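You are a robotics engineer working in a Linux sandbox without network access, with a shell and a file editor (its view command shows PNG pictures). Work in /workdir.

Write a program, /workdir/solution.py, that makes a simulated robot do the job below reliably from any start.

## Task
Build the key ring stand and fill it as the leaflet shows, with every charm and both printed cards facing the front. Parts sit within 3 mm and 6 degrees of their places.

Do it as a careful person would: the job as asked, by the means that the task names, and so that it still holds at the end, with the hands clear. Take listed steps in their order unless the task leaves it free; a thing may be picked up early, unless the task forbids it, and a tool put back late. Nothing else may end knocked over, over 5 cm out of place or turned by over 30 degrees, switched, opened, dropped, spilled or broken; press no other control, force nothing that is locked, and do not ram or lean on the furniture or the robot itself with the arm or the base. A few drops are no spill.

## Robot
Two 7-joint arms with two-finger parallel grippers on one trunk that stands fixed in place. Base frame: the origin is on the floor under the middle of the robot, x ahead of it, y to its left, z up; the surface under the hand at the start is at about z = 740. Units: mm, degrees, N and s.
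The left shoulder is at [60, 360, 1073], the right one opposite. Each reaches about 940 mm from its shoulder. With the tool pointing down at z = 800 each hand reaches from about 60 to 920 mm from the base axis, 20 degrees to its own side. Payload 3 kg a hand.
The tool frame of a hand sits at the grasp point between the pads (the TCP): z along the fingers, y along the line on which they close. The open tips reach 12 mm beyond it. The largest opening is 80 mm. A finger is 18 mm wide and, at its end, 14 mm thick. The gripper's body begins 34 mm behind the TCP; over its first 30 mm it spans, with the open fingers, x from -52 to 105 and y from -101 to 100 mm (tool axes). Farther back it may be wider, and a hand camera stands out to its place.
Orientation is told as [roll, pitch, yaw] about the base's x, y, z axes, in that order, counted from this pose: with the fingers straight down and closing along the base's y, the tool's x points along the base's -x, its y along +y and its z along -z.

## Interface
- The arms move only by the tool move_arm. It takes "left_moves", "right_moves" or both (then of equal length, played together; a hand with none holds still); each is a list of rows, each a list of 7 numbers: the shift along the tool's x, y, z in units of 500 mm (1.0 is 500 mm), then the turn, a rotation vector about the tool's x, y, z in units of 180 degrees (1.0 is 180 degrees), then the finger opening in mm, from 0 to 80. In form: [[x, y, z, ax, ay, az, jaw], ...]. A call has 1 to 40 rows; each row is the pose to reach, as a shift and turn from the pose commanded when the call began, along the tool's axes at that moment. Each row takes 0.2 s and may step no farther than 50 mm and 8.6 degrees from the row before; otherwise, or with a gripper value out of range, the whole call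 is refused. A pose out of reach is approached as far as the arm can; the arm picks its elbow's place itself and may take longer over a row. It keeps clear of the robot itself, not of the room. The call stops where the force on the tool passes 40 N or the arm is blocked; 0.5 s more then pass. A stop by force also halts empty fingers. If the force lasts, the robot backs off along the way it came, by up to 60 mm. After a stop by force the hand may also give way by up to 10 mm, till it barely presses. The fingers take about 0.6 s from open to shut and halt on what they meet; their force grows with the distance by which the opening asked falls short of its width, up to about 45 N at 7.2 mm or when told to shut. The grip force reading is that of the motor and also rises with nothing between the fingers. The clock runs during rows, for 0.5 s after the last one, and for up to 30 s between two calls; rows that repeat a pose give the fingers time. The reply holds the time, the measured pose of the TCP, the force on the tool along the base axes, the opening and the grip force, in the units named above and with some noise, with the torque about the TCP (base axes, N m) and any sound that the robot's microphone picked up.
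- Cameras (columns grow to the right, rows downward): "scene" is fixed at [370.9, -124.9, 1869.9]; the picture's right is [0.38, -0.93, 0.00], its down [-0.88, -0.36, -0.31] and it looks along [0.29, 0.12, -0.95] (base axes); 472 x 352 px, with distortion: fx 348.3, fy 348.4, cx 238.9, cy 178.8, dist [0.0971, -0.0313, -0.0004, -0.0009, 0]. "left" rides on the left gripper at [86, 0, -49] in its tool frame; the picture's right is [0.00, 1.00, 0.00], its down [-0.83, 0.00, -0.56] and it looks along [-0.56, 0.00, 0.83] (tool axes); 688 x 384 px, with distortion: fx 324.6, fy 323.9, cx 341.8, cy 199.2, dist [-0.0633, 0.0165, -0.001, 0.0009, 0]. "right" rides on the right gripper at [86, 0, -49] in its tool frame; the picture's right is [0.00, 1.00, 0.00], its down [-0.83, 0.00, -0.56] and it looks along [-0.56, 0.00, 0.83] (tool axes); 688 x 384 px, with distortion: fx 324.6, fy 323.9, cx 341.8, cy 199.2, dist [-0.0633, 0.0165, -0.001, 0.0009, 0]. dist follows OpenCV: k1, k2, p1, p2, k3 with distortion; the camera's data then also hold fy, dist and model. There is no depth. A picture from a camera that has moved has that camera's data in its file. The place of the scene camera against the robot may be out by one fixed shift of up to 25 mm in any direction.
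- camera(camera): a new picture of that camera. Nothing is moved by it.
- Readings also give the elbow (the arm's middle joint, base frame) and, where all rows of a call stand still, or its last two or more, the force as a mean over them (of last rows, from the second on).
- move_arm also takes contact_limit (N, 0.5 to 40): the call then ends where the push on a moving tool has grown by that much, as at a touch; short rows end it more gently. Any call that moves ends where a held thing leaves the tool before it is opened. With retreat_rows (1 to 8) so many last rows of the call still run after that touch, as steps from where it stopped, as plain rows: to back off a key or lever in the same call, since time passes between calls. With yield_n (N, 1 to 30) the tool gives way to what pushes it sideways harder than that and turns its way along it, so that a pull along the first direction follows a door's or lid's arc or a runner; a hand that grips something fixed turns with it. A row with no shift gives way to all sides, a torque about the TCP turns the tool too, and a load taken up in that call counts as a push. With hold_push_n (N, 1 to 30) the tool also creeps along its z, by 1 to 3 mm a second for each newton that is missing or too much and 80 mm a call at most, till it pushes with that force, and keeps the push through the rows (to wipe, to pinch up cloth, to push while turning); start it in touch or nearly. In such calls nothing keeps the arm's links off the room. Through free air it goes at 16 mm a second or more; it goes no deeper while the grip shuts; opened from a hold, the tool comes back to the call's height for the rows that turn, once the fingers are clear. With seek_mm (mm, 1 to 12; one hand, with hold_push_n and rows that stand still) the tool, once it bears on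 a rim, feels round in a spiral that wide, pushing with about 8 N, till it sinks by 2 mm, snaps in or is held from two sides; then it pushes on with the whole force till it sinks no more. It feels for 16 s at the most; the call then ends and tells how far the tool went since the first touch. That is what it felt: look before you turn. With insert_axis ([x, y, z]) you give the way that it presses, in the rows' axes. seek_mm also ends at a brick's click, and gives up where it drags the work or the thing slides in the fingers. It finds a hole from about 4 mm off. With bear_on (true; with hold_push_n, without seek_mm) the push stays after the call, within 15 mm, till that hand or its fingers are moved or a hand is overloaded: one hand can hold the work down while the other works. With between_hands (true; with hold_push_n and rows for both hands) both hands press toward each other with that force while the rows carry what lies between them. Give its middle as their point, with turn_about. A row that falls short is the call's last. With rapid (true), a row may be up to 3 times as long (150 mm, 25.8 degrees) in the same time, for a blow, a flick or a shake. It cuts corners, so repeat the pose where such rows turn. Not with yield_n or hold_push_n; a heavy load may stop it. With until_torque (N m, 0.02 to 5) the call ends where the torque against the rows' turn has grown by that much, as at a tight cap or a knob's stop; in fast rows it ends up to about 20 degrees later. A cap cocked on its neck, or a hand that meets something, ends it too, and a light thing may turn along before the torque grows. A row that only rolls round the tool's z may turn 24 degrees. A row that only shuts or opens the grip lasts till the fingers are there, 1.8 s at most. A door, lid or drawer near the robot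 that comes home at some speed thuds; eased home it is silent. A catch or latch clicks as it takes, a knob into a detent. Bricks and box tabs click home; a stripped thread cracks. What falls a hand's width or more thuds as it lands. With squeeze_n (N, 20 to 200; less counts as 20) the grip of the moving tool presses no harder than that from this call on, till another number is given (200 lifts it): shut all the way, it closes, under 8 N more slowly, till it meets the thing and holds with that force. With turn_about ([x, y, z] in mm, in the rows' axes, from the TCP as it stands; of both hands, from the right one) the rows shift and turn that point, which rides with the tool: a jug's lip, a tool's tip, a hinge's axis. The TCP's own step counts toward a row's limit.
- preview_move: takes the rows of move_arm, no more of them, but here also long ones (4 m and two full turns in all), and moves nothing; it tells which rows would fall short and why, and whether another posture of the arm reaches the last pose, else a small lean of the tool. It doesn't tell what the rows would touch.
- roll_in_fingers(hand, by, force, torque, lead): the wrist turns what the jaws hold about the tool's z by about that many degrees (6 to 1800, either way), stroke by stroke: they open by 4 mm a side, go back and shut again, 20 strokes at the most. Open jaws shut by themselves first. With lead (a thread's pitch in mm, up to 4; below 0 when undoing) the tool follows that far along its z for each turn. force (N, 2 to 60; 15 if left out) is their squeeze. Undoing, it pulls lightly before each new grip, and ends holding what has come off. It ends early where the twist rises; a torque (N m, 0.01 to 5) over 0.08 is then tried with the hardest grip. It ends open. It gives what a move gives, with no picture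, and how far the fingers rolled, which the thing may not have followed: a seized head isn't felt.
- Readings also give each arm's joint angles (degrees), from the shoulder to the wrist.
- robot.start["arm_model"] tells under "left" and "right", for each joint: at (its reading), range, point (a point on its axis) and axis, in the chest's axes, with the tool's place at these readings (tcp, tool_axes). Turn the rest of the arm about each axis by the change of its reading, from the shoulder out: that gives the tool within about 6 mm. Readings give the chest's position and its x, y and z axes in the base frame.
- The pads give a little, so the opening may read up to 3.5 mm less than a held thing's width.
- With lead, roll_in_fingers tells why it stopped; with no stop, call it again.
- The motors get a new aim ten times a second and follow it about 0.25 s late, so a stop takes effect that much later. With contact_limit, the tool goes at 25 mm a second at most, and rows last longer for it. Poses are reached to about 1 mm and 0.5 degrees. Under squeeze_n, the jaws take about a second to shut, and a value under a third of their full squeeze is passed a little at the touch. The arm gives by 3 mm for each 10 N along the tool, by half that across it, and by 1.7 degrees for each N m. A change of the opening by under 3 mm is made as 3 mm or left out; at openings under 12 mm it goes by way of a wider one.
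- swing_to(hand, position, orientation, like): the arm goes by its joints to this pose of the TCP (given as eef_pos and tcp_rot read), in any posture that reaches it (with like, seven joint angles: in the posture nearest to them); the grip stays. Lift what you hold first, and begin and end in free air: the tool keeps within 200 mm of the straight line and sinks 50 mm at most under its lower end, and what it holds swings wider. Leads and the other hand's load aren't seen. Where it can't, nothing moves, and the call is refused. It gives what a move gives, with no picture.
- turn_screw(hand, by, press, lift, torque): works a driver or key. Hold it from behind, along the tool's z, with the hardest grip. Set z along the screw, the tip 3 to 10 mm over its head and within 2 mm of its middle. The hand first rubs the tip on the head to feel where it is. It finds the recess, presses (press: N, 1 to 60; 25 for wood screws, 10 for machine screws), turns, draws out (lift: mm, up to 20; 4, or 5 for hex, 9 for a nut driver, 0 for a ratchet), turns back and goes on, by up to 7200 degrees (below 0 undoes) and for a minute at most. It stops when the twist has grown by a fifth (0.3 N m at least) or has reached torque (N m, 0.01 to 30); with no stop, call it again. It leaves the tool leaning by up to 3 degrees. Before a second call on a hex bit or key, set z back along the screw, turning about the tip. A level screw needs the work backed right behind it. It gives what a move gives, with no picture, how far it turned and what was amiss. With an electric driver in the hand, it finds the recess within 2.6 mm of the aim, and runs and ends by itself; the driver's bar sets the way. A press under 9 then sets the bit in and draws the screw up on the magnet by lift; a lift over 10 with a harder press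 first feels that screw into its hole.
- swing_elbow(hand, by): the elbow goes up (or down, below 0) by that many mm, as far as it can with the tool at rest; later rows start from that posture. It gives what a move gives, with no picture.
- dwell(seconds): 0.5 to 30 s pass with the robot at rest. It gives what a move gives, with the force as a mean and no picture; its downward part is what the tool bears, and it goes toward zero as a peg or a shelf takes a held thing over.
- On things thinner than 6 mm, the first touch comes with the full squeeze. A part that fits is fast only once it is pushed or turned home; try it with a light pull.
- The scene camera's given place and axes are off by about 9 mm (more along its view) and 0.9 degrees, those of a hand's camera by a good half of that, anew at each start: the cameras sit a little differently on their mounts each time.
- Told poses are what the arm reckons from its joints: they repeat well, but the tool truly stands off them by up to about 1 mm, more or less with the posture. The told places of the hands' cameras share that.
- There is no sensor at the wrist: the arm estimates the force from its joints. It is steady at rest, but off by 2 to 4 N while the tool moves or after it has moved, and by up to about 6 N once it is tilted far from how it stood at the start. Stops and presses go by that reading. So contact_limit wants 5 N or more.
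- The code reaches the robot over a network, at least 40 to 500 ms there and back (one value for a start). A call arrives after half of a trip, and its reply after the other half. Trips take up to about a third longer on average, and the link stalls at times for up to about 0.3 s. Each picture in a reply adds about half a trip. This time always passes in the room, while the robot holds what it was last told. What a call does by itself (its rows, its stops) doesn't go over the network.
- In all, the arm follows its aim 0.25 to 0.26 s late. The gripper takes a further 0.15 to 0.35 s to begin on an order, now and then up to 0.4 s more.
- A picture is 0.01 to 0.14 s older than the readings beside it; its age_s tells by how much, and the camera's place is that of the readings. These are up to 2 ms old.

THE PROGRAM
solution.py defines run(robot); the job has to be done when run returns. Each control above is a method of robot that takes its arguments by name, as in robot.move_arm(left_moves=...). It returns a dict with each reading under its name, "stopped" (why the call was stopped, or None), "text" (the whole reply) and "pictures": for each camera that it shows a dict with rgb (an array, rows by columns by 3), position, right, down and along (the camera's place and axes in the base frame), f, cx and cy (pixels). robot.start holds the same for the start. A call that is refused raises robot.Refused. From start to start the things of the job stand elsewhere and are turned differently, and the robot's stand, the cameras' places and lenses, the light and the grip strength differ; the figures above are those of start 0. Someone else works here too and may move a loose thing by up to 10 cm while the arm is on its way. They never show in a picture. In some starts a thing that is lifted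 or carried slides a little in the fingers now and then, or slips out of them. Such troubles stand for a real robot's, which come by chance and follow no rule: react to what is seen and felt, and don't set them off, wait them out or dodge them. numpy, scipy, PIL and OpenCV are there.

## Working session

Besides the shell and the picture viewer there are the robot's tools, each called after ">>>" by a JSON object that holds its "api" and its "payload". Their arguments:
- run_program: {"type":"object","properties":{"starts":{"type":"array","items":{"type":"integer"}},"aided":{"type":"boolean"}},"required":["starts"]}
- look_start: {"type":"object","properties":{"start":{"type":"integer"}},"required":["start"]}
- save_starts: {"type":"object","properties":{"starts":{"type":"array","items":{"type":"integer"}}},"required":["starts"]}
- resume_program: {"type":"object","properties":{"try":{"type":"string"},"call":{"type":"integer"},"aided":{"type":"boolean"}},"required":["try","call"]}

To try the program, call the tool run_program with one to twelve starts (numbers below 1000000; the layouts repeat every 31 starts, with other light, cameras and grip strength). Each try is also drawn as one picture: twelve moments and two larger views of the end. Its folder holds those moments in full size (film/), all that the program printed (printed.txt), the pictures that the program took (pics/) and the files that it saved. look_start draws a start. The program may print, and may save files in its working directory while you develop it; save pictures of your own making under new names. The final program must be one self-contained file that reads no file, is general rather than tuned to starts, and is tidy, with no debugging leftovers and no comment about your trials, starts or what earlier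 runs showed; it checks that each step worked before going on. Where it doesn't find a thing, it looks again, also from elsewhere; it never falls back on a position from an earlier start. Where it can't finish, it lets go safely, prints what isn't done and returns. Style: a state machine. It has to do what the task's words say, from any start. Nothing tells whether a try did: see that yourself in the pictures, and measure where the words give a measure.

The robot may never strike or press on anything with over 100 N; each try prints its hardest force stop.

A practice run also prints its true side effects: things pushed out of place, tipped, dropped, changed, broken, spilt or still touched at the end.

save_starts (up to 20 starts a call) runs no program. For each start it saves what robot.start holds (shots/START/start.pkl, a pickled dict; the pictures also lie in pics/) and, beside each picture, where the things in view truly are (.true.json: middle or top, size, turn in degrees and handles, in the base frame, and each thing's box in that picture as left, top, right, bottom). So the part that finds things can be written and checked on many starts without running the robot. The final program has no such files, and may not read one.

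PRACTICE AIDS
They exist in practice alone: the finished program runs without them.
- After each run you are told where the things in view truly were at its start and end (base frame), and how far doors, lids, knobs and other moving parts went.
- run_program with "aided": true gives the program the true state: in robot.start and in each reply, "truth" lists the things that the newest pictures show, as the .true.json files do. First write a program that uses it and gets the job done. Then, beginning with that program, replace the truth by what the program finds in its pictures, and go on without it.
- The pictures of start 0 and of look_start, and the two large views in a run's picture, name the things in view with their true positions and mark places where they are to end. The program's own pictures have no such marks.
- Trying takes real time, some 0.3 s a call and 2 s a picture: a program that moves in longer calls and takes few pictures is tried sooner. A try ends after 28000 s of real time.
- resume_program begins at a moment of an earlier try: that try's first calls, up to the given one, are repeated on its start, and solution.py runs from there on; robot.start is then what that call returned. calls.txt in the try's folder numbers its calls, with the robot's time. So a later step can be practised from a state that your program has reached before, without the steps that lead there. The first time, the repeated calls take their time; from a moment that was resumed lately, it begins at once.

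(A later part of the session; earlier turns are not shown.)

```bash
cd /workdir && ls -la && wc -l src/* && cat src/a_geometry.py src/b_kit.py
```

```text
total 96
drwxr-xr-x  8 agent agent 4096 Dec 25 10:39 .
drwxr-xr-x 22 root  root  4096 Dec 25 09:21 ..
-rw-r--r--  1 agent agent  176 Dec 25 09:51 calL.npy
-rw-r--r--  1 agent agent  176 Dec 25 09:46 calR.npy
-rw-r--r--  1 agent agent 3815 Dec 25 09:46 dev1.py
-rw-r--r--  1 agent agent 1039 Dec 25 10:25 dev_tail_survey.py
-rw-r--r--  1 agent agent 2695 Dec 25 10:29 devlib.py
-rw-r--r--  1 agent agent 1771 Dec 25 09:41 head.py
-rw-r--r--  1 agent agent 1577 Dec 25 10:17 ik.py
-rw-r--r--  1 agent agent 1767 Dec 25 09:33 lib.py
-rw-r--r--  1 agent agent  380 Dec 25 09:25 mk.py
drwxr-xr-x  2 agent agent 4096 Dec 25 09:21 pics
drwxr-xr-x 18 agent agent 4096 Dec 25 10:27 runs
drwxr-xr-x 38 agent agent 4096 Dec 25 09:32 shots
-rw-r--r--  1 agent agent 2810 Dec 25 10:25 solution.py
drwxr-xr-x  2 agent agent 4096 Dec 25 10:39 src
drwxr-xr-x  3 agent agent 4096 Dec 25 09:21 start0
-rw-r--r--  1 agent agent  778 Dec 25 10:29 t1.py
-rw-r--r--  1 agent agent 1122 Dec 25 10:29 t2.py
-rw-r--r--  1 agent agent 1120 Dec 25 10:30 t3.py
-rw-r--r--  1 agent agent  721 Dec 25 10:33 t4.py
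-rw-r--r--  1 agent agent  232 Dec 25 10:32 t5.py
-rw-r--r--  1 agent agent 2809 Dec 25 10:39 t6.py
drwxr-xr-x  2 agent agent 4096 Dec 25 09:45 v
  139 src/a_geometry.py
   79 src/b_kit.py
  170 src/c_vision.py
  147 src/d_search.py
  114 src/e_arms.py
  216 src/f_plans.py
  322 src/g_job.py
 1187 total
"""Builds the key ring stand and fills it in the order of the leaflet.

The hand cameras are calibrated on the kit, and every part is measured by fitting its edges just
before it is taken and just before it is set in. Units: mm, degrees; poses are 4 x 4 matrices.
"""
import itertools
from dataclasses import dataclass
from enum import Enum

import cv2
import numpy as np
from scipy.ndimage import gaussian_filter1d
from scipy.optimize import linear_sum_assignment
from scipy.spatial.transform import Rotation


# ------------------------------------------------------------------------------------ geometry

def pose(x=0.0, y=0.0, z=0.0, roll=0.0, pitch=0.0, yaw=0.0):
    matrix = np.eye(4)
    matrix[:3, :3] = Rotation.from_euler("xyz", [roll, pitch, yaw], degrees=True).as_matrix()
    matrix[:3, 3] = x, y, z
    return matrix


def from_vector(vector):
    """The pose made of a shift and a rotation vector."""
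    matrix = pose(*vector[:3])
    matrix[:3, :3] = Rotation.from_rotvec(vector[3:], degrees=True).as_matrix()
    return matrix


def to_vector(matrix):
    return np.r_[matrix[:3, 3], Rotation.from_matrix(matrix[:3, :3]).as_rotvec(degrees=True)]


inv = np.linalg.inv
DOWNWARD = np.diag([-1.0, 1.0, -1.0, 1.0])


def tool(x=0.0, y=0.0, z=0.0, roll=0.0, pitch=0.0, yaw=0.0):
    """A pose of the tool, counted from fingers straight down."""
    return pose(x, y, z, roll, pitch, yaw) @ DOWNWARD


def raised(matrix, by):
    return pose(z=by) @ matrix


def apply(matrix, points):
    return points @ matrix[:3, :3].T + matrix[:3, 3]


def heading(matrix):
    return np.degrees(np.arctan2(matrix[1, 0], matrix[0, 0]))


def wrapped(angle):
    return (angle + 180) % 360 - 180


def unit(vectors):
    return vectors / (np.linalg.norm(vectors, axis=-1, keepdims=True) + 1e-12)


def box(x, y, z):
    """Low and high corner of a box; a single number is a half width about zero."""
    return np.array([(-span, span) if np.isscalar(span) else span for span in (x, y, z)], float).T


class Solids:
    """A set of boxes in the base frame, for tests of sight and of clearance."""

    def __init__(self, placed_boxes):
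        frames = np.array([frame for frame, boxes in placed_boxes for _ in boxes]).reshape(-1, 4, 4)
        corners = np.array([b for _, boxes in placed_boxes for b in boxes]).reshape(-1, 2, 3)
        self.axes = frames[:, :3, :3]
        self.half = (corners[:, 1] - corners[:, 0]) / 2
        self.centre = np.einsum("nij,nj->ni", self.axes, corners.mean(1)) + frames[:, :3, 3]

    def hide(self, points, eye):
        """Which of the points cannot be seen from the eye."""
        start = np.einsum("nji,nj->ni", self.axes, eye - self.centre)
        rays = np.einsum("nji,pj->pni", self.axes, points - eye, optimize=True) + 1e-9
        middle, spread = -start / rays, self.half / np.abs(rays)
        enter, leave = (middle - spread).max(2), (middle + spread).min(2)
        return ((enter < leave) & (enter < 1) & (enter > 0)).any(1)

    def clearances(self, other):
        """For each box a lower bound of its distance from the other set; below zero in overlap."""
        offset = other.centre[None] - self.centre[:, None]
        turn = np.abs(np.einsum("aji,bjk->abik", self.axes, other.axes, optimize=True))
        mine = (np.abs(np.einsum("aji,abj->abi", self.axes, offset)) - self.half[:, None]
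                - np.einsum("abik,bk->abi", turn, other.half))
        theirs = (np.abs(np.einsum("bji,abj->abi", other.axes, offset)) - other.half[None]
                  - np.einsum("abik,ai->abk", turn, self.half))
        return np.maximum(mine.max(2), theirs.max(2)).min(1, initial=np.inf)


class Shape:
    """A rigid thing made of boxes less holes, with points strung along its sharp edges.

    Lumps take up room and block the view, but have no edges worth measuring.
    """

    def __init__(self, boxes, holes=(), lumps=(), spacing=3.0):
        self.boxes, self.holes, self.bulk = list(boxes), list(holes), [*boxes, *lumps]
        strands = [self._strand(corners, axis, ends, spacing, is_hole)
                   for group, is_hole in ((self.boxes, False), (self.holes, True))
                   for corners in group for axis in range(3)
                   for ends in itertools.product((0, 1), repeat=2)]
        self.points, self.along, self.normals, self.widths = map(np.concatenate, zip(*strands))

    def contains(self, points):
        def within(group):
            return sum((((points > low) & (points < high)).all(-1) for low, high in group), False)
        return (within(self.boxes) > 0) & (within(self.holes) == 0)

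    def _strand(self, corners, axis, ends, spacing, is_hole):
        """Points of one box edge, its direction, and the normals and widths of its two faces."""
        across = [k for k in range(3) if k != axis]
        low, high = corners[:, axis]
        count = max(3, int((high - low) / spacing))
        points = np.zeros((count, 3))
        points[:, axis] = low + (np.arange(count) + 1) / (count + 1) * (high - low)
        points[:, across] = corners[ends, across]
        sides = np.array(list(itertools.product((-1, 1), repeat=2)))[:, :, None] * np.eye(3)[across]
        filled = self.contains(points[:, None] + 0.05 * sides.sum(1))
        sharp = filled.sum(1) == 1
        points, inward = points[sharp], sides[filled[sharp].argmax(1)]
        widths = np.full((len(points), 2), np.inf)
        if not is_hole:
            steps = np.arange(0.25, 40, 0.5)[:, None]
            for face in (0, 1):
                line = (points + 0.05 * inward[:, face])[:, None] + steps * inward[:, None, 1 - face]
                widths[:, face] = 0.5 * np.cumprod(self.contains(line), axis=1).sum(1)
        return points, np.tile(np.eye(3)[axis], (len(points), 1)), -inward, widths


# ------------------------------------------------------------------------------------- the kit
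# The frame of the stand lies in the middle of the base's top, x to the back and y to the left.
# A part has its origin where it meets the rim of its seat; a rail has it on its top.

BOARD_Z = 749.0
DECK_Z = BOARD_Z + 20          # top of the base, of the parts holder and of the card rack
SEAT_DEPTH = 12.0              # of every slot and hole
STEPS = ((-48.0, 14.0), (0.0, 42.0), (48.0, 70.0))     # x and height, from the front
COLUMNS = {"yellow": 85.5, "blue": 28.5, "red": -28.5, "white": -85.5}
CARD_COLOURS = {"yellow": (0.50, 0.41, 0.09), "blue": (0.21, 0.33, 0.46),
                "red": (0.66, 0.18, 0.16), "white": (0.36, 0.34, 0.30)}
RACK_ROWS = (-112.5, -37.5, 37.5, 112.5)
RACK_COLUMNS = (-96.0, -32.0, 32.0, 96.0)


def slot(x, y, across, along):
    return box((x - across / 2, x + across / 2), (y - along / 2, y + along / 2), (-SEAT_DEPTH, 0))


def printed_card(width, height):
    """Only the printed face, which looks along -x, stands out from the wood around it."""
    size = width / 2, (-SEAT_DEPTH, height - SEAT_DEPTH)
    return Shape([box((-1, -0.8), *size)], lumps=[box((-0.8, 1), *size)])


BASE = Shape([box(102, 125, (-20, 0))],
             [slot(0, 85, 81, 10), slot(0, -85, 81, 10), slot(82, 0, 17, 17), slot(-88, 0, 3.2, 61.5)])
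SIDE = Shape([box(40, 4.5, (-SEAT_DEPTH, 0))]
             + [box((max(x - 24, -68), min(x + 24, 68)), 4.5, (0, top)) for x, top in STEPS]
             + [box((x - 6, x + 6), 4.5, (top, top + 9)) for x, top in STEPS], spacing=2.0)
POST = Shape([box(8, 8, (-SEAT_DEPTH, 158)), box(8, 68, (158, 176))])
RAIL = Shape([box(13, 120, (-24, 0))], [slot(0, y, 4, 48.5) for y in COLUMNS.values()])
SIGN = printed_card(130, 56)
PRICE_CARD = printed_card(60, 38)
KEY_RING = Shape([box(1, 23, (-SEAT_DEPTH, 54))], spacing=2.0,
                 lumps=[box((-10, -1), 11, (4, 26)), box((-4, -1), 9, (26, 41))])
HOLDER = Shape([box(60, 115, (-20, 0))], [slot(0, 90, 81, 10), slot(0, 20, 81, 10), slot(0, -60, 17, 17)])
RACK = Shape([box((x - 11, x + 11), 128, (-20, 0)) for x in RACK_ROWS] + [box(112.5, 128, (-20, -12))])


class Part:
    """A thing that lies loose (no carrier), sits in another thing, or is held by an arm."""

    def __init__(self, name, shape, local, carrier=None, lean=0.0):
        self.name, self.shape = name, shape
        self.put(local, carrier, lean)

    def put(self, local, carrier, lean=0.0):
        """lean is how far the part tips forward in its slot until the fingers right it."""
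        self.local, self.carrier, self.lean = local @ pose(pitch=-lean), carrier, lean

    @property
    def upright(self):
        return self.pose @ pose(pitch=self.lean)

    @property
    def pose(self):
        return self.local if self.carrier is None else self.carrier.pose @ self.local

    def rides_on(self, other):
        carrier = self.carrier
        return self is other or carrier is other or (isinstance(carrier, Part) and carrier.rides_on(other))

    @property
    def root(self):
        return self.carrier.root if isinstance(self.carrier, Part) else self


def hand_boxes(gap):
    """The room that a hand takes up, in its tool frame."""
    half = gap / 2
    fingers = [box(width, sorted((side * half, side * (half + thickness))), height)
               for side in (-1, 1)
               for width, thickness, height in ((9, 14, (-7, 12)), (10.5, 20, (-19, -7)), (10.5, 24, (-34, -19)))]
    return [*fingers, box(19, 101, (-107, -34)), box((-52, -30), 17, (-80, -44)),
            box((76, 106), 14, (-80, -49)), box((19, 91), 9, (-100, -62)),
            box(44, 44, (-260, -108)), box(26, (-90, 101), (-150, -107))]
```

```bash
cd /workdir && cat src/c_vision.py src/d_search.py
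```

```text
# -------------------------------------------------------------------------------------- vision

def told_pose(data):
    """The pose of a camera as the robot tells it."""
    matrix = pose(*data["position"])
    axes = np.array([data["right"], data["down"], data["along"]], float).T
    matrix[:3, :3] = Rotation.from_matrix(axes).as_matrix()
    return matrix


class Picture:
    """A picture of a hand camera; the camera's told pose is put right by the arm's calibration."""

    def __init__(self, data, arm):
        self.arm, self.gap, self.told = arm, arm.gap, told_pose(data)
        self.hand = self.told @ inv(arm.mount)
        self.rgb = data["rgb"].astype(np.float32)
        self.focal = np.array([data["f"], data.get("fy", data["f"])])
        self.centre = np.array([data["cx"], data["cy"]])
        self.distortion = data.get("dist", np.zeros(5))
        smooth = cv2.GaussianBlur(self.rgb, (0, 0), 0.6)
        self.slopes = [cv2.Sobel(smooth, cv2.CV_32F, *order, scale=1 / 8) for order in ((1, 0), (0, 1))]

    @property
    def camera(self):
        return self.told @ self.arm.calibration

    def project(self, points):
        """Pixel places of points, and whether they lie in the picture."""
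        local = apply(inv(self.camera), points)
        depth = np.maximum(local[..., 2], 1.0)
        x, y = np.clip(local[..., 0] / depth, -3, 3), np.clip(local[..., 1] / depth, -3, 3)
        k1, k2, p1, p2, k3 = self.distortion
        r = x * x + y * y
        radial = 1 + r * (k1 + r * (k2 + r * k3))
        bent = np.stack([x * radial + 2 * p1 * x * y + p2 * (r + 2 * x * x),
                         y * radial + 2 * p2 * x * y + p1 * (r + 2 * y * y)], -1)
        pixels = bent * self.focal + self.centre
        size = np.array(self.rgb.shape[1::-1])
        return pixels, (local[..., 2] > 10) & ((pixels > 3) & (pixels < size - 4)).all(-1) & (r < 2)

    def fingers(self):
        return self.hand, [corners + [[-1.5], [1.5]] for corners in hand_boxes(self.gap)[:6]]

    def occluders(self, parts):
        return Solids([self.fingers()] + [(part.pose, part.shape.bulk) for part in parts])


def sample(image, pixels, method=cv2.INTER_LINEAR):
    pixels = pixels.astype(np.float32)
    return cv2.remap(image, pixels[..., 0], pixels[..., 1], method, borderMode=cv2.BORDER_REPLICATE)


class Edges:
    """The edge points of one part that a picture should show, and how they move in it."""

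    def __init__(self, picture, part, occluders):
        self.picture, self.part = picture, part
        shape, frame, eye = part.shape, part.pose, picture.camera[:3, 3]
        sight = apply(inv(frame), eye) - shape.points
        scale = picture.focal[0] / np.linalg.norm(sight, axis=1)
        facing = np.einsum("nfk,nk->nf", shape.normals, unit(sight))
        wide_faces = (facing * shape.widths * scale[:, None] > 2.5).all(1)
        outline = (facing > 0).sum(1) == 1
        sideways = np.abs((unit(sight) * shape.along).sum(1)) < 0.96
        points = apply(frame, shape.points)
        keep = np.flatnonzero((outline | wide_faces) & sideways & picture.project(points)[1])
        keep = keep[~occluders.hide(apply(frame, (shape.points + 0.1 * shape.normals.sum(1))[keep]), eye)]
        self.points = points[keep]
        self.pixels = picture.project(self.points)[0]
        motion = np.stack([picture.project(self.points + 0.01 * axis)[0] - self.pixels for axis in np.eye(3)], -1)
        self.tangent = unit(np.einsum("nik,nk->ni", motion, shape.along[keep] @ frame[:3, :3].T))
        self.normal = self.tangent[:, ::-1] * [1, -1]
        self.gradient = np.einsum("ni,nik->nk", self.normal, motion) / 0.01

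    def jacobian(self, frame):
        """Pixels across the edge for each mm and degree of motion in the given frame."""
        turning = np.radians(np.cross(self.points - frame[:3, 3], self.gradient))
        return np.c_[self.gradient @ frame[:3, :3], turning @ frame[:3, :3]]

    def strength(self, offsets):
        """How strong a like-directed edge is at these offsets across each point, from 0 to 1."""
        if not len(self.points):
            return np.zeros((0, len(offsets)))
        pixels = self.pixels[:, None] + offsets[:, None] * self.normal[:, None]
        du, dv = (sample(slope, pixels, cv2.INTER_CUBIC) for slope in self.picture.slopes)
        across, along = (np.linalg.norm(du * way[:, None, :1] + dv * way[:, None, 1:], axis=2)
                         for way in (self.normal, self.tangent))
        contrast = np.maximum(np.sqrt(np.maximum(across ** 2 - 2 * along ** 2, 0)) - 1.0, 0)
        return contrast / (contrast + 8.0)


def nearest_peaks(strength, offsets, expected, window):
    """For each point the offset and strength of the best edge near the expected offset."""
    before, here, after = strength[:, :-2], strength[:, 1:-1], strength[:, 2:]
    merit = np.where((here > before) & (here >= after), here, 0)
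    merit = merit * np.exp(-0.5 * ((offsets[1:-1] - expected[:, None]) / window) ** 2)
    rows, best = np.arange(len(strength)), merit.argmax(1)
    a, b, c = before[rows, best], here[rows, best], after[rows, best]
    between = np.clip(0.5 * (a - c) / np.minimum(a - 2 * b + c, -1e-9), -0.5, 0.5)
    found = merit[rows, best] > 0.02
    return offsets[1 + best] + between * (offsets[1] - offsets[0]), np.where(found, b, 0)


def best_step(jacobian, strength, offsets):
    """Searches the whole range of doubt (one unit per unknown) for the step that meets most edges."""
    random = np.random.default_rng(0)
    rows = random.permutation(len(jacobian))[:700]
    jacobian, strength = jacobian[rows], strength[rows]
    mean, spread = np.zeros(jacobian.shape[1]), np.eye(jacobian.shape[1])
    for blur in (4, 3, 3, 2, 2, 1, 1):
        steps = random.multivariate_normal(mean, spread, 1200)
        columns = np.rint((steps @ jacobian.T - offsets[0]) / (offsets[1] - offsets[0])).astype(int)
        met = gaussian_filter1d(strength, blur, axis=1)[np.arange(len(rows)), columns.clip(0, len(offsets) - 1)]
        elite = steps[np.argsort(0.2 * (steps ** 2).sum(1) - met.sum(1))[:30]]
        mean, spread = elite.mean(0), 2 * np.cov(elite.T) + 1e-4 * np.eye(len(mean))
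    return elite[0]


def fit(pictures, parts, doubts, camera_doubt=None, search=True):
    """Moves parts, each with all that rides on it, until their edges lie on those of the pictures.

    doubts maps each free part to the likely error of its pose along and about its own axes. With
    camera_doubt the calibration of the pictures' camera is fitted along with them.
    """
    arm, free = pictures[0].arm, list(doubts)
    priors = [part.local for part in free] + [arm.calibration]
    scale = np.concatenate([*doubts.values(), np.zeros(6) if camera_doubt is None else camera_doubt])
    total = np.zeros(len(scale))
    for searching in ([True] if search else []) + [False, False]:
        found, blocks = [], []
        for picture in pictures:
            occluders = picture.occluders(parts)
            for part in parts:
                if any(part.rides_on(mover) for mover in free):
                    edges = Edges(picture, part, occluders)
                    found.append(edges)
                    blocks.append(np.hstack([edges.jacobian(mover.pose) * part.rides_on(mover) for mover in free]
                                            + [-edges.jacobian(picture.camera)]))
        jacobian = np.vstack(blocks) * scale
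        if len(jacobian) < 6:
            return
        reach = np.clip(3 * np.percentile(np.linalg.norm(jacobian, axis=1), 90), 6, 45) if searching else 6
        offsets = np.arange(-reach, reach, 0.5)
        strength = np.vstack([edges.strength(offsets) for edges in found])
        step = best_step(jacobian, strength, offsets) if searching else np.zeros(len(scale))
        for window in (2.0, 1.5, 1.0, 1.0):
            measured, weight = nearest_peaks(strength, offsets, jacobian @ step, window)
            weight = 2 * weight / (1 + (2 * (measured - jacobian @ step) / window) ** 2)
            normal = jacobian.T @ (jacobian * weight[:, None]) + np.eye(len(scale))
            step = np.linalg.solve(normal, jacobian.T @ (weight * measured) - total)
        total += step
        *locals_, arm.calibration = (prior @ from_vector(change)
                                     for prior, change in zip(priors, (total * scale).reshape(-1, 6)))
        for part, local in zip(free, locals_):
            part.local = local


def support(pictures, parts, wanted):
    """The share of the wanted parts' visible edge points that have an edge right on them."""
    offsets, hits = np.arange(-3, 3.1, 0.5), []
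    for picture in pictures:
        occluders = picture.occluders(parts)
        for part in wanted:
            strength = Edges(picture, part, occluders).strength(offsets)
            measured, weight = nearest_peaks(strength, offsets, np.zeros(len(strength)), 1.0)
            hits.extend((np.abs(measured) < 1.0) & (weight > 0.15))
    return float(np.mean(hits)) if len(hits) >= 10 else 0.0


# ------------------------------------------------------------------- finding things on the table

TABLE = np.array([[490.0, -560.0], [900.0, 520.0]])     # where the middle of a thing may lie


def ramp(values, start, end):
    return np.clip((values - start) / (end - start), 0, 1)


def local_contrast(brightness, width, full):
    level = np.log(brightness + 10)
    return np.tanh((level - cv2.GaussianBlur(level, (0, 0), width)) / full)


def light_wood(red, green, blue):
    return local_contrast(red + green, 6, 0.15)


def white(red, green, blue):
    return np.maximum(local_contrast(blue, 30, 0.6), 0) * ramp(blue / red, 0.62, 0.75)


def teal(red, green, blue):
    return ramp(red / green, 0.78, 0.62) * ramp(blue / green, 0.6, 0.75) * ramp(blue / green, 1.3, 1.15)


def card_colour(red, green, blue):
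    return np.max([ramp(green / red, 0.55, 0.42), ramp(blue / red, 1.3, 1.55),
                   ramp(blue / green, 0.42, 0.3) * ramp(green / red, 0.7, 0.76)], axis=0)


def grid_probes(weight, xs, ys, zs):
    return np.array([(*point, weight) for point in itertools.product(xs, ys, zs)])


@dataclass
class Pattern:
    """What a thing looks like: a colour measure, and weighted points at which to read it."""
    measure: callable
    probes: np.ndarray
    height: float
    yaws: np.ndarray
    room: tuple = (15, 15)      # no second find this near to the first, along its x and y


def base_pattern():
    """The top is lighter than its holes and than what lies around it."""
    on_top = np.flatnonzero(BASE.normals[:, :, 2].max(1) > 0)[::4]
    points, outward = BASE.points[on_top], BASE.normals[on_top].sum(1) * [1, 1, 0]
    beside = np.where(np.isinf(BASE.widths[on_top, :1]), 1.5, 3.0)
    probes = [np.c_[points - 3 * outward, np.ones(len(points))], np.c_[points + beside * outward, -np.ones(len(points))]]
    return Pattern(light_wood, np.vstack(probes), DECK_Z, np.arange(-90, 90, 2.0))


def rail_pattern():
    ys = np.arange(-115, 116, 10.0)
    probes = [grid_probes(1, (-9, 9), ys, [-8]), grid_probes(-0.7, (-25, 25), ys, [-8]),
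              grid_probes(-1, (-9, 9), (-136, -128, 128, 136), [-8])]
    return Pattern(white, np.vstack(probes), BOARD_Z + 24, np.arange(-90, 90, 2.0), room=(22, 200))


def holder_pattern():
    xs, ys = np.arange(-64, 65, 8.0), (90, 20)
    probes = [grid_probes(1, xs, ys, [8]), grid_probes(1, xs[xs > -20], ys, [34]), grid_probes(2, xs[xs > 28], ys, [62]),
              grid_probes(-0.5, xs, (110, 55, 0), [8]), grid_probes(-2, xs[xs < -28], ys, [62])]
    return Pattern(teal, np.vstack(probes), DECK_Z, np.arange(-180, 180, 4.0))


def rack_pattern():
    xs, ys, heights = np.array(RACK_ROWS[:3]) - 2, np.add.outer(RACK_COLUMNS, (-17, 17)).ravel(), (12, 32, 48)
    probes = [grid_probes(1, xs, ys, heights), grid_probes(-1, xs - 20, ys, [32]), grid_probes(-1, xs + 20, ys, [32]),
              grid_probes(-2, xs, (-135, -64, 0, 64, 135), [48])]
    return Pattern(card_colour, np.vstack(probes), DECK_Z, np.arange(-45, 46, 3.0))


PATTERNS = {BASE: base_pattern(), RAIL: rail_pattern(), HOLDER: holder_pattern(), RACK: rack_pattern()}


def plan_view(pictures, images, xs, ys, z):
    """The mean of the images, each drawn onto the level plane at height z."""
    points = np.stack([*np.meshgrid(xs, ys, indexing="ij"), np.full((len(xs), len(ys)), z)], -1)
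    total, count = 0.0, 0.5
    for picture, image in zip(pictures, images):
        pixels, inside = picture.project(points)
        tips = picture.project(apply(picture.hand, np.array([[9.0, 0, 13]])))[0][0]
        inside &= pixels[..., 1] < tips[1]
        total, count = total + sample(image, pixels) * inside, count + inside
    return (total / count).astype(np.float32)


def candidates(pictures, pattern, region, count):
    """The level poses within the region at which the pictures best show the pattern."""
    cell = 2.5
    rim = int(np.linalg.norm(pattern.probes[:, :2], axis=1).max() / cell) + 2
    xs, ys = (np.arange(low - rim * cell, high + rim * cell, cell) for low, high in region.T)
    images = [pattern.measure(*np.moveaxis(cv2.GaussianBlur(p.rgb, (0, 0), 0.8) + 3, 2, 0)) for p in pictures]
    layers = {z: plan_view(pictures, images, xs, ys, pattern.height + z) for z in set(pattern.probes[:, 2])}
    size = len(xs) - 2 * rim, len(ys) - 2 * rim
    best, best_yaw = np.full(size, -np.inf), np.zeros(size)
    for yaw in pattern.yaws:
        score = np.zeros(size, np.float32)
        cells = np.rint(apply(pose(yaw=yaw), pattern.probes[:, :3])[:, :2] / cell).astype(int) + rim
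        for (i, j), (z, weight) in zip(cells, pattern.probes[:, 2:]):
            score += float(weight) * layers[z][i:i + size[0], j:j + size[1]]
        best_yaw[score > best] = yaw
        best = np.maximum(best, score)
    places = np.stack([*np.meshgrid(xs[rim:-rim], ys[rim:-rim], indexing="ij"), np.zeros(size)], -1)
    found = []
    for _ in range(count):
        peak = np.unravel_index(best.argmax(), size)
        found.append(pose(*places[peak][:2], pattern.height, yaw=best_yaw[peak]))
        best[(np.abs(apply(inv(found[-1]), places)[..., :2]) < pattern.room).all(-1)] = -np.inf
    return found


def settle(pictures, parts, part, guess):
    """Fits a loose part from a rough guess, and returns how well the pictures bear it out.

    The search cannot tell a base from one turned round, or a flat rail from one rolled on an edge.
    """
    family = [other for other in parts if other.rides_on(part)]
    doubt = [4, 4, 3, 0.8, 8, 1.5] if part.shape is RAIL else [6, 6, 0.7, 0.15, 0.15, 1.5]
    results = []
    for roll in (0, -20, 20) if part.shape is RAIL else (0,):
        part.local = guess @ pose(z=-12 - abs(roll) / 7, pitch=roll) @ pose(z=12)
        fit(pictures, parts, {part: doubt})
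        for turn in (0, 180) if part.shape is BASE else (0,):
            part.local = part.local @ pose(yaw=turn)
            results.append((support(pictures, parts, family), part.local))
    quality, part.local = max(results, key=lambda result: result[0])
    return quality


def face_colour(pictures, parts, part):
    """The colour of the bare card of a key ring, as shares of red, green and blue."""
    spots = grid_probes(0, (-1.2, 1.2), (-18, -14, 14, 18), np.arange(8, 43, 5.0))[:, :3]
    seen = []
    for picture in pictures:
        eye = picture.camera[:3, 3]
        sight = unit(apply(inv(part.pose), eye) - spots)
        points = apply(part.pose, spots)
        pixels, inside = picture.project(points)
        clear = inside & (sight[:, 0] * np.sign(spots[:, 0]) > 0.15) & ~picture.occluders(parts).hide(points, eye)
        seen.extend(sample(picture.rgb, pixels[None])[0, clear])
    return np.median(seen / (np.sum(seen, axis=1, keepdims=True) + 1), axis=0) if len(seen) >= 8 else None
```

```bash
cd /workdir && cat src/e_arms.py src/f_plans.py
```

```text
# ---------------------------------------------------------------------------------------- arms

FAST, CAREFUL, SLOW, CREEP = 45.0, 20.0, 8.0, 2.5     # mm a row
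ROW_TURN = 8.0                                        # degrees a row
ARM_SPAN, WRIST_BEHIND, WRIST_ASIDE = 719.0, 207.0, 88.0
WRIST_RANGE = (-200.0, 110.0)


class Trouble(Exception):
    """Something did not go as planned; the state machine decides what comes next."""


class Stopped(Trouble):
    """A move was cut short."""


class Arm:
    """One arm: its readings, the pose it was last told, and what it can reach."""

    def __init__(self, robot, side):
        start = robot.start
        self.robot, self.side, self.sign = robot, side, 1 if side == "left" else -1
        self.shoulder = np.add(start["chest position"], start["arm_model"][side]["point"][1])
        self.read(start)
        self.aim, self.jaw = self.pose, float(np.clip(self.gap, 0, 80))
        self.mount = inv(self.pose) @ told_pose(start["pictures"][side])
        self.calibration = np.eye(4)
        self.grasp = Part("grasp", None, np.eye(4), self)     # carries the held part as it slides
        self.rest = tool(440, 380 * self.sign, 1060)

    def read(self, reply):
        self.pose = tool(*reply[f"{self.side}_eef_pos"], *reply[f"{self.side}_tcp_rot"])
        self.gap = reply[f"{self.side}_finger_gap"]
        self.force = np.array(reply[f"{self.side}_wrist_force"])

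    def look(self):
        picture = Picture(self.robot.camera(camera=self.side)["pictures"][self.side], self)
        self.pose = picture.hand
        return picture

    def stretch_left(self, target):
        """By how many mm the arm could still stretch at this pose."""
        axis = target[:3, 2]
        away = target[:3, 3] - WRIST_BEHIND * axis - self.shoulder
        return ARM_SPAN - np.linalg.norm(away - WRIST_ASIDE * unit(away - (away @ axis) * axis))

    def wrist_angle(self, target):
        """About what the last joint reads at this pose, with the elbow up."""
        forearm = unit(target[:3, 3] - WRIST_BEHIND * target[:3, 2] - self.shoulder) - [0, 0, 0.55]
        x, y, _ = forearm @ target[:3, :3]
        return wrapped(45 - self.sign * np.degrees(np.arctan2(y, -x))) - 45

    def margin(self, target):
        """The stretch that is left, or a negative number where the wrist would be at its stop."""
        angle = self.wrist_angle(target)
        return self.stretch_left(target) if WRIST_RANGE[0] < angle < WRIST_RANGE[1] else -100.0

    def within_reach(self, target):
        """The pose itself, or one drawn toward the shoulder as far as is needed."""
        inward = unit((self.shoulder - target[:3, 3]) * [1, 1, 0])
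        while self.stretch_left(target) < 4 and (self.shoulder - target[:3, 3]) @ inward > 300:
            target = pose(*(3 * inward)) @ target
        return target

    def _coordinates(self, target):
        """Place, lean and twist of a pose, with the twist counted the way that the wrist can turn."""
        hinge = np.cross([0, 0, -1], target[:3, 2])
        lean = unit(hinge) * np.degrees(np.arctan2(np.linalg.norm(hinge), -target[2, 2]))
        twist = heading(from_vector(np.r_[0, 0, 0, -lean]) @ target @ DOWNWARD)
        dx, dy, _ = target[:3, 3] - self.shoulder
        rough = np.degrees(np.arctan2(dy, dx)) + self.sign * self.wrist_angle(target)
        return np.r_[target[:3, 3], lean[:2], rough + wrapped(twist - rough)]

    def between(self, start, end, step):
        """Poses from start (not included) to end, a step apart, and half that at either end."""
        first, last = self._coordinates(start), self._coordinates(end)
        change = last - first
        turn = np.linalg.norm(change[3:5]) + abs(change[5])
        count = int(np.ceil(max(np.linalg.norm(change[:3]) / step, turn / ROW_TURN, 1e-3)))
        shares = np.r_[(np.arange(count) + 0.5) / count, 1] if count > 1 else [1]
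        return [from_vector(np.r_[c[:5], 0]) @ tool(yaw=c[5]) for c in first + np.outer(shares, change)]

    def path(self, *legs):
        """The rows' poses for legs of (goal, step)."""
        poses = [self.aim]
        for goal, step in legs:
            poses += self.between(poses[-1], goal, step)
        return poses[1:]

    def move(self, *legs, jaw=None):
        self.jaw = self.jaw if jaw is None else jaw
        drive({self: self.path(*legs) or [self.aim]})


def drive(paths):
    """Plays the arms' paths together, and raises Stopped where they are not followed to the end."""
    robot, length = next(iter(paths)).robot, max(map(len, paths.values()))
    for first in range(0, length, 40):
        moves = {}
        for arm, path in paths.items():
            targets = [path[min(k, len(path) - 1)] for k in range(first, min(first + 40, length))]
            steps = [to_vector(inv(arm.aim) @ target) / np.repeat([500, 180], 3) for target in targets]
            moves[f"{arm.side}_moves"] = [[*map(float, step), float(arm.jaw)] for step in steps]
            arm.aim = targets[-1]
        reply = robot.move_arm(**moves)
        reason = reply["stopped"] or ("out of reach" if "out of reach" in reply["text"] else None)
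        for arm in paths:
            arm.read(reply)
            if reason:
                arm.aim = arm.pose
        if reason:
            raise Stopped(reason)


# ------------------------------------------------------------------------------------ planning

CARD_LEAN = 3.3                # key rings tip forward in their slots under the weight of the charm
HOVER = 10.0                   # height over the rim of a seat from which it is looked at
STAND_AT = np.array([660.0, 0.0])


@dataclass
class Seat:
    """A place in the stand: the name of the part that belongs there, and what it sits on."""
    label: str
    wants: str
    local: np.ndarray
    host: "Seat" = None
    depth: float = SEAT_DEPTH
    drop: float = 0.0          # the last stretch, where the hand has no room and the part slides down alone
    by_way_of: "Seat" = None   # where the part can be set down to be gripped anew
    part: Part = None

    @property
    def pose(self):
        return self.host.part.pose @ self.local


def leaflet(base):
    """All seats in the leaflet's order.

    The hand needs the room over the rows behind the one that it fills, and the sign leaves the inner
    back slots open from the side only; the outer slots of the middle row serve to change the grip.
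    """
    floor = Seat("base", "base", None, part=base)
    sides = [Seat(f"{name} side", "side", pose(0, y), floor) for name, y in (("right", -85), ("left", 85))]
    post = Seat("post", "post", pose(82, 0), floor)
    rails = [Seat(f"rail {row + 1}", "rail", pose(x, 0, top + 24), floor, depth=9) for row, (x, top) in enumerate(STEPS)]
    rings = {(row, colour): Seat(f"{colour} key ring in row {row + 1}", colour, pose(0, y), rails[row])
             for row in range(3) for colour, y in COLUMNS.items()}
    order = [(0, colour) for colour in COLUMNS]
    for inner, outer in (("red", "white"), ("blue", "yellow")):
        for key in ((1, inner), (2, inner), (2, outer)):
            rings[key].by_way_of = rings[1, outer]
        order += [(1, inner), (2, inner), (2, outer), (1, outer)]
    return [*sides, post, *rails, Seat("sign", "sign", pose(z=176), post),
            Seat("price card", "price card", pose(-88, 0), floor, drop=5), *(rings[key] for key in order)]


@dataclass
class Handling:
    """How a kind of part is held: its thickness, the opening to take it with, and grips with their costs."""
    thickness: float
    opening: float
    grips: list
    turns: tuple = (0,)        # turns about z that leave it the same


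def edge_grips(offsets, z):
    """Grips from above across a part's x, at these distances from its middle, the camera either way."""
    return [(tool(0, way * offset, z, yaw=yaw), cost + (0.3 if way * yaw > 0 else 0))
            for offset, cost in offsets for way in ((1, -1) if offset else (1,)) for yaw in (-90, 90)]


HANDLING = {
    SIDE: Handling(9, 24, [(tool(-2, 0, 40, pitch=-lean) @ pose(yaw=turn), abs(lean) / 10 + turn / 180)
                           for lean in (0, 10, 20, 30, -10) for turn in (0, 180)]),
    POST: Handling(16, 30, [(tool(0, -25, 168, pitch=lean, yaw=90), abs(lean) / 10) for lean in (0, -10, -20, -30, 10)],
                   turns=(0, 180)),
    RAIL: Handling(26, 38, edge_grips([(0, 0), (30, 0.5), (55, 1), (80, 1.5), (104, 2)], -6), turns=(0, 180)),
    SIGN: Handling(2, 14, edge_grips([(0, 0), (20, 0.5), (40, 1), (52, 2)], 42)),
    PRICE_CARD: Handling(2, 14, edge_grips([(0, 0), (15, 1)], 30)),
    KEY_RING: Handling(2, 14, edge_grips([(0, 0), (11, 0.5)], 54)
                       + [(tool(0, way * 26.5, 39, pitch=70, yaw=way * 90), 2) for way in (1, -1)]),
}


@dataclass
class Plan:
    """One errand: an arm takes a part by a grip, then sets it in a seat or drags its carrier along."""
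    arm: Arm
    part: Part
    grip: np.ndarray
    turn: float = 0.0
    seat: Seat = None
    drag: list = None

    @property
    def handling(self):
        return HANDLING[self.part.shape]

    @property
    def taking(self):
        return self.part.upright @ pose(yaw=self.turn) @ self.grip


def backed_off(target, by):
    return target @ pose(z=-by)


def obstacles(parts, *without):
    floor = np.eye(4), [box((545, 1100), 700, (700, BOARD_Z)), box((500, 545), 700, (700, BOARD_Z - 9))]
    return Solids([floor] + [(part.pose, part.shape.bulk) for part in parts
                             if not any(part.rides_on(other) for other in without)])


def room(solids, targets, gap, load=()):
    """The clearance of the hand, and of the (pose in the hand, boxes) of its load, at each pose."""
    bodies = [(np.eye(4), hand_boxes(gap)), *load]
    hands = Solids([(target @ local, boxes) for target in targets for local, boxes in bodies])
    return hands.clearances(solids).reshape(len(targets), -1).min(1)


def merit(clearance, margin, cost):
    """How good a plan is; minus infinity where it cannot be done."""
    if clearance < 1.5 or margin < 3:
        return -np.inf
    return min(clearance, 6) + min(margin, 18) / 4 - cost


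def plan_transfer(arms, parts, offered, seats):
    """The best way to bring one of the offered parts into one of the seats, or None."""
    best, best_merit = None, -np.inf
    for part in offered:
        handling, solids = HANDLING[part.shape], obstacles(parts, part)
        for arm, seat, turn, (grip, cost) in itertools.product(arms, seats, handling.turns, handling.grips):
            plan = Plan(arm, part, grip, turn, seat)
            taking, seated = plan.taking, raised(seat.pose @ grip, seat.drop)
            opened = [taking, backed_off(taking, 15), backed_off(taking, 30), seated, backed_off(seated, 15)]
            closed = [raised(taking, SEAT_DEPTH + HOVER), raised(seated, seat.depth + HOVER)]
            margin = min(arm.margin(target) for target in opened + closed)
            cost += np.linalg.norm(taking[:2, 3] - arm.shoulder[:2]) / 1000
            if merit(np.inf, margin, cost) > best_merit:
                clearance = min(*room(solids, opened, handling.opening), *room(solids, closed, handling.thickness))
                if merit(clearance, margin, cost) > best_merit:
                    best, best_merit = plan, merit(clearance, margin, cost)
    return best


def plan_drag(arms, parts, handles, ways):
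    """The grip on one of the handles with which their carrier gets farthest along one of the ways."""
    best, best_merit = None, -np.inf
    for part, way in itertools.product(handles, ways):
        handling, carrier = HANDLING[part.shape], part.root
        standing, passed = obstacles(parts, part), obstacles(parts, carrier)
        for arm, (grip, cost) in itertools.product(arms, handling.grips):
            taking = part.upright @ grip
            targets = [place @ inv(carrier.pose) @ taking for place in way]
            able = np.array([arm.margin(target) for target in targets]) > 5
            able &= np.abs(np.diff([arm.wrist_angle(target) for target in [taking, *targets]])) < 90
            count = np.cumprod(able).sum()
            if count and arm.margin(taking) > 5:
                count = np.cumprod(room(passed, targets[:count], handling.opening) > 5).sum()
                value = merit(room(standing, [taking], handling.opening)[0], arm.margin(backed_off(taking, 30)), cost)
                value -= len(way) - count + 10 * (count < len(way))
                if count and value > best_merit:
                    best, best_merit = Plan(arm, part, grip, drag=way[:count]), value
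    return best


def level_way(*stations):
    """Level poses a short step apart through stations of (x, y, yaw)."""
    way = []
    for start, end in itertools.pairwise(np.array(stations, float)):
        count = int(np.ceil(max(np.linalg.norm(end[:2] - start[:2]) / 10, abs(end[2] - start[2]) / 4)))
        way += [pose(x, y, DECK_Z, yaw=yaw) for x, y, yaw in np.linspace(start, end, count + 1)[1:]]
    return way


def crowding(base, parts, places, wanted):
    """For each place of the base, how badly it falls short of the wanted distance from other things."""
    others = Solids([(part.pose, part.shape.bulk) for part in parts if not part.rides_on(base)])
    return np.maximum(wanted - Solids([(place, BASE.boxes) for place in places]).clearances(others), 0) ** 2


def building_site(base, parts):
    """A free spot for the base, facing the robot, where both arms reach all of it."""
    spots = np.array(list(itertools.product(STAND_AT[0] + np.arange(0, 90, 5.0), np.arange(-110, 40, 5.0))))
    places = [pose(x, y, DECK_Z) for x, y in spots]
    cost = crowding(base, parts, places, 22) / 3 + np.linalg.norm((spots - STAND_AT) * [1.5, 1], axis=1)
    return spots[cost.argmin()]


def ways_to_site(base, parts, site):
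    """The clearest way there: slide to a spot, turn on it, slide on; either way round if that is close."""
    start, yaw = base.pose[:2, 3], heading(base.pose)
    spots = [start, site, *itertools.product(np.arange(670, 800, 20.0), np.arange(-110, 50, 8.0))]
    options = []
    for first in [yaw] + ([yaw - 360 * np.sign(yaw)] if abs(yaw) > 150 else []):
        turns = [pose(z=DECK_Z, yaw=angle) for angle in np.linspace(first, 0, 16)]
        turning = crowding(base, parts, [pose(*spot) @ turn for spot in spots for turn in turns], 10)
        detours = [np.linalg.norm(spot - start) + np.linalg.norm(spot - site) for spot in np.array(spots)]
        promising = np.argsort(turning.reshape(len(spots), -1).sum(1) + detours)[:8]
        ways = [level_way((*start, first), (*spots[k], first), (*spots[k], 0), (*site, 0)) for k in promising]
        options.append(min(ways, key=lambda way: crowding(base, parts, way, 10).sum() + 5 * len(way)))
    return options


def plan_route(arm, parts, goal, gap):
    """Legs that take the hand and its load to the goal over everything, no higher than need be."""
    held = [part for part in parts if part.rides_on(arm)]
    load = [(inv(arm.pose) @ part.pose, part.shape.bulk) for part in held]
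    solids, start = obstacles(parts, arm), arm.aim
    ends = room(solids, [start, goal], gap, load)
    best, best_slack = None, -np.inf
    for rise in (None, 0, 20, 40, 65, 90, 120, 150, 185, 220, 260):
        corners = [] if rise is None else [
            arm.within_reach(raised(end, max(start[2, 3], goal[2, 3]) + rise - end[2, 3])) for end in (start, goal)]
        samples = [target for a, b in itertools.pairwise([start, *corners, goal]) for target in arm.between(a, b, 12)]
        gone = np.array([[np.linalg.norm((target - end)[:3, 3]) for end in (start, goal)] for target in samples])
        needed = np.minimum((ends - 1.5 + 0.2 * np.maximum(gone - 20, 0)).min(1), 20)
        slack = (room(solids, samples, gap, load) - needed).min()
        if slack > best_slack + 0.5 or slack >= 0:
            best, best_slack = corners, slack
        if slack >= 0:
            break
    corners = [corner for corner in best if min(np.linalg.norm(corner - end) for end in (start, goal)) > 0.5]
    return [(corner, FAST) for corner in corners] + [(goal, FAST)]
```

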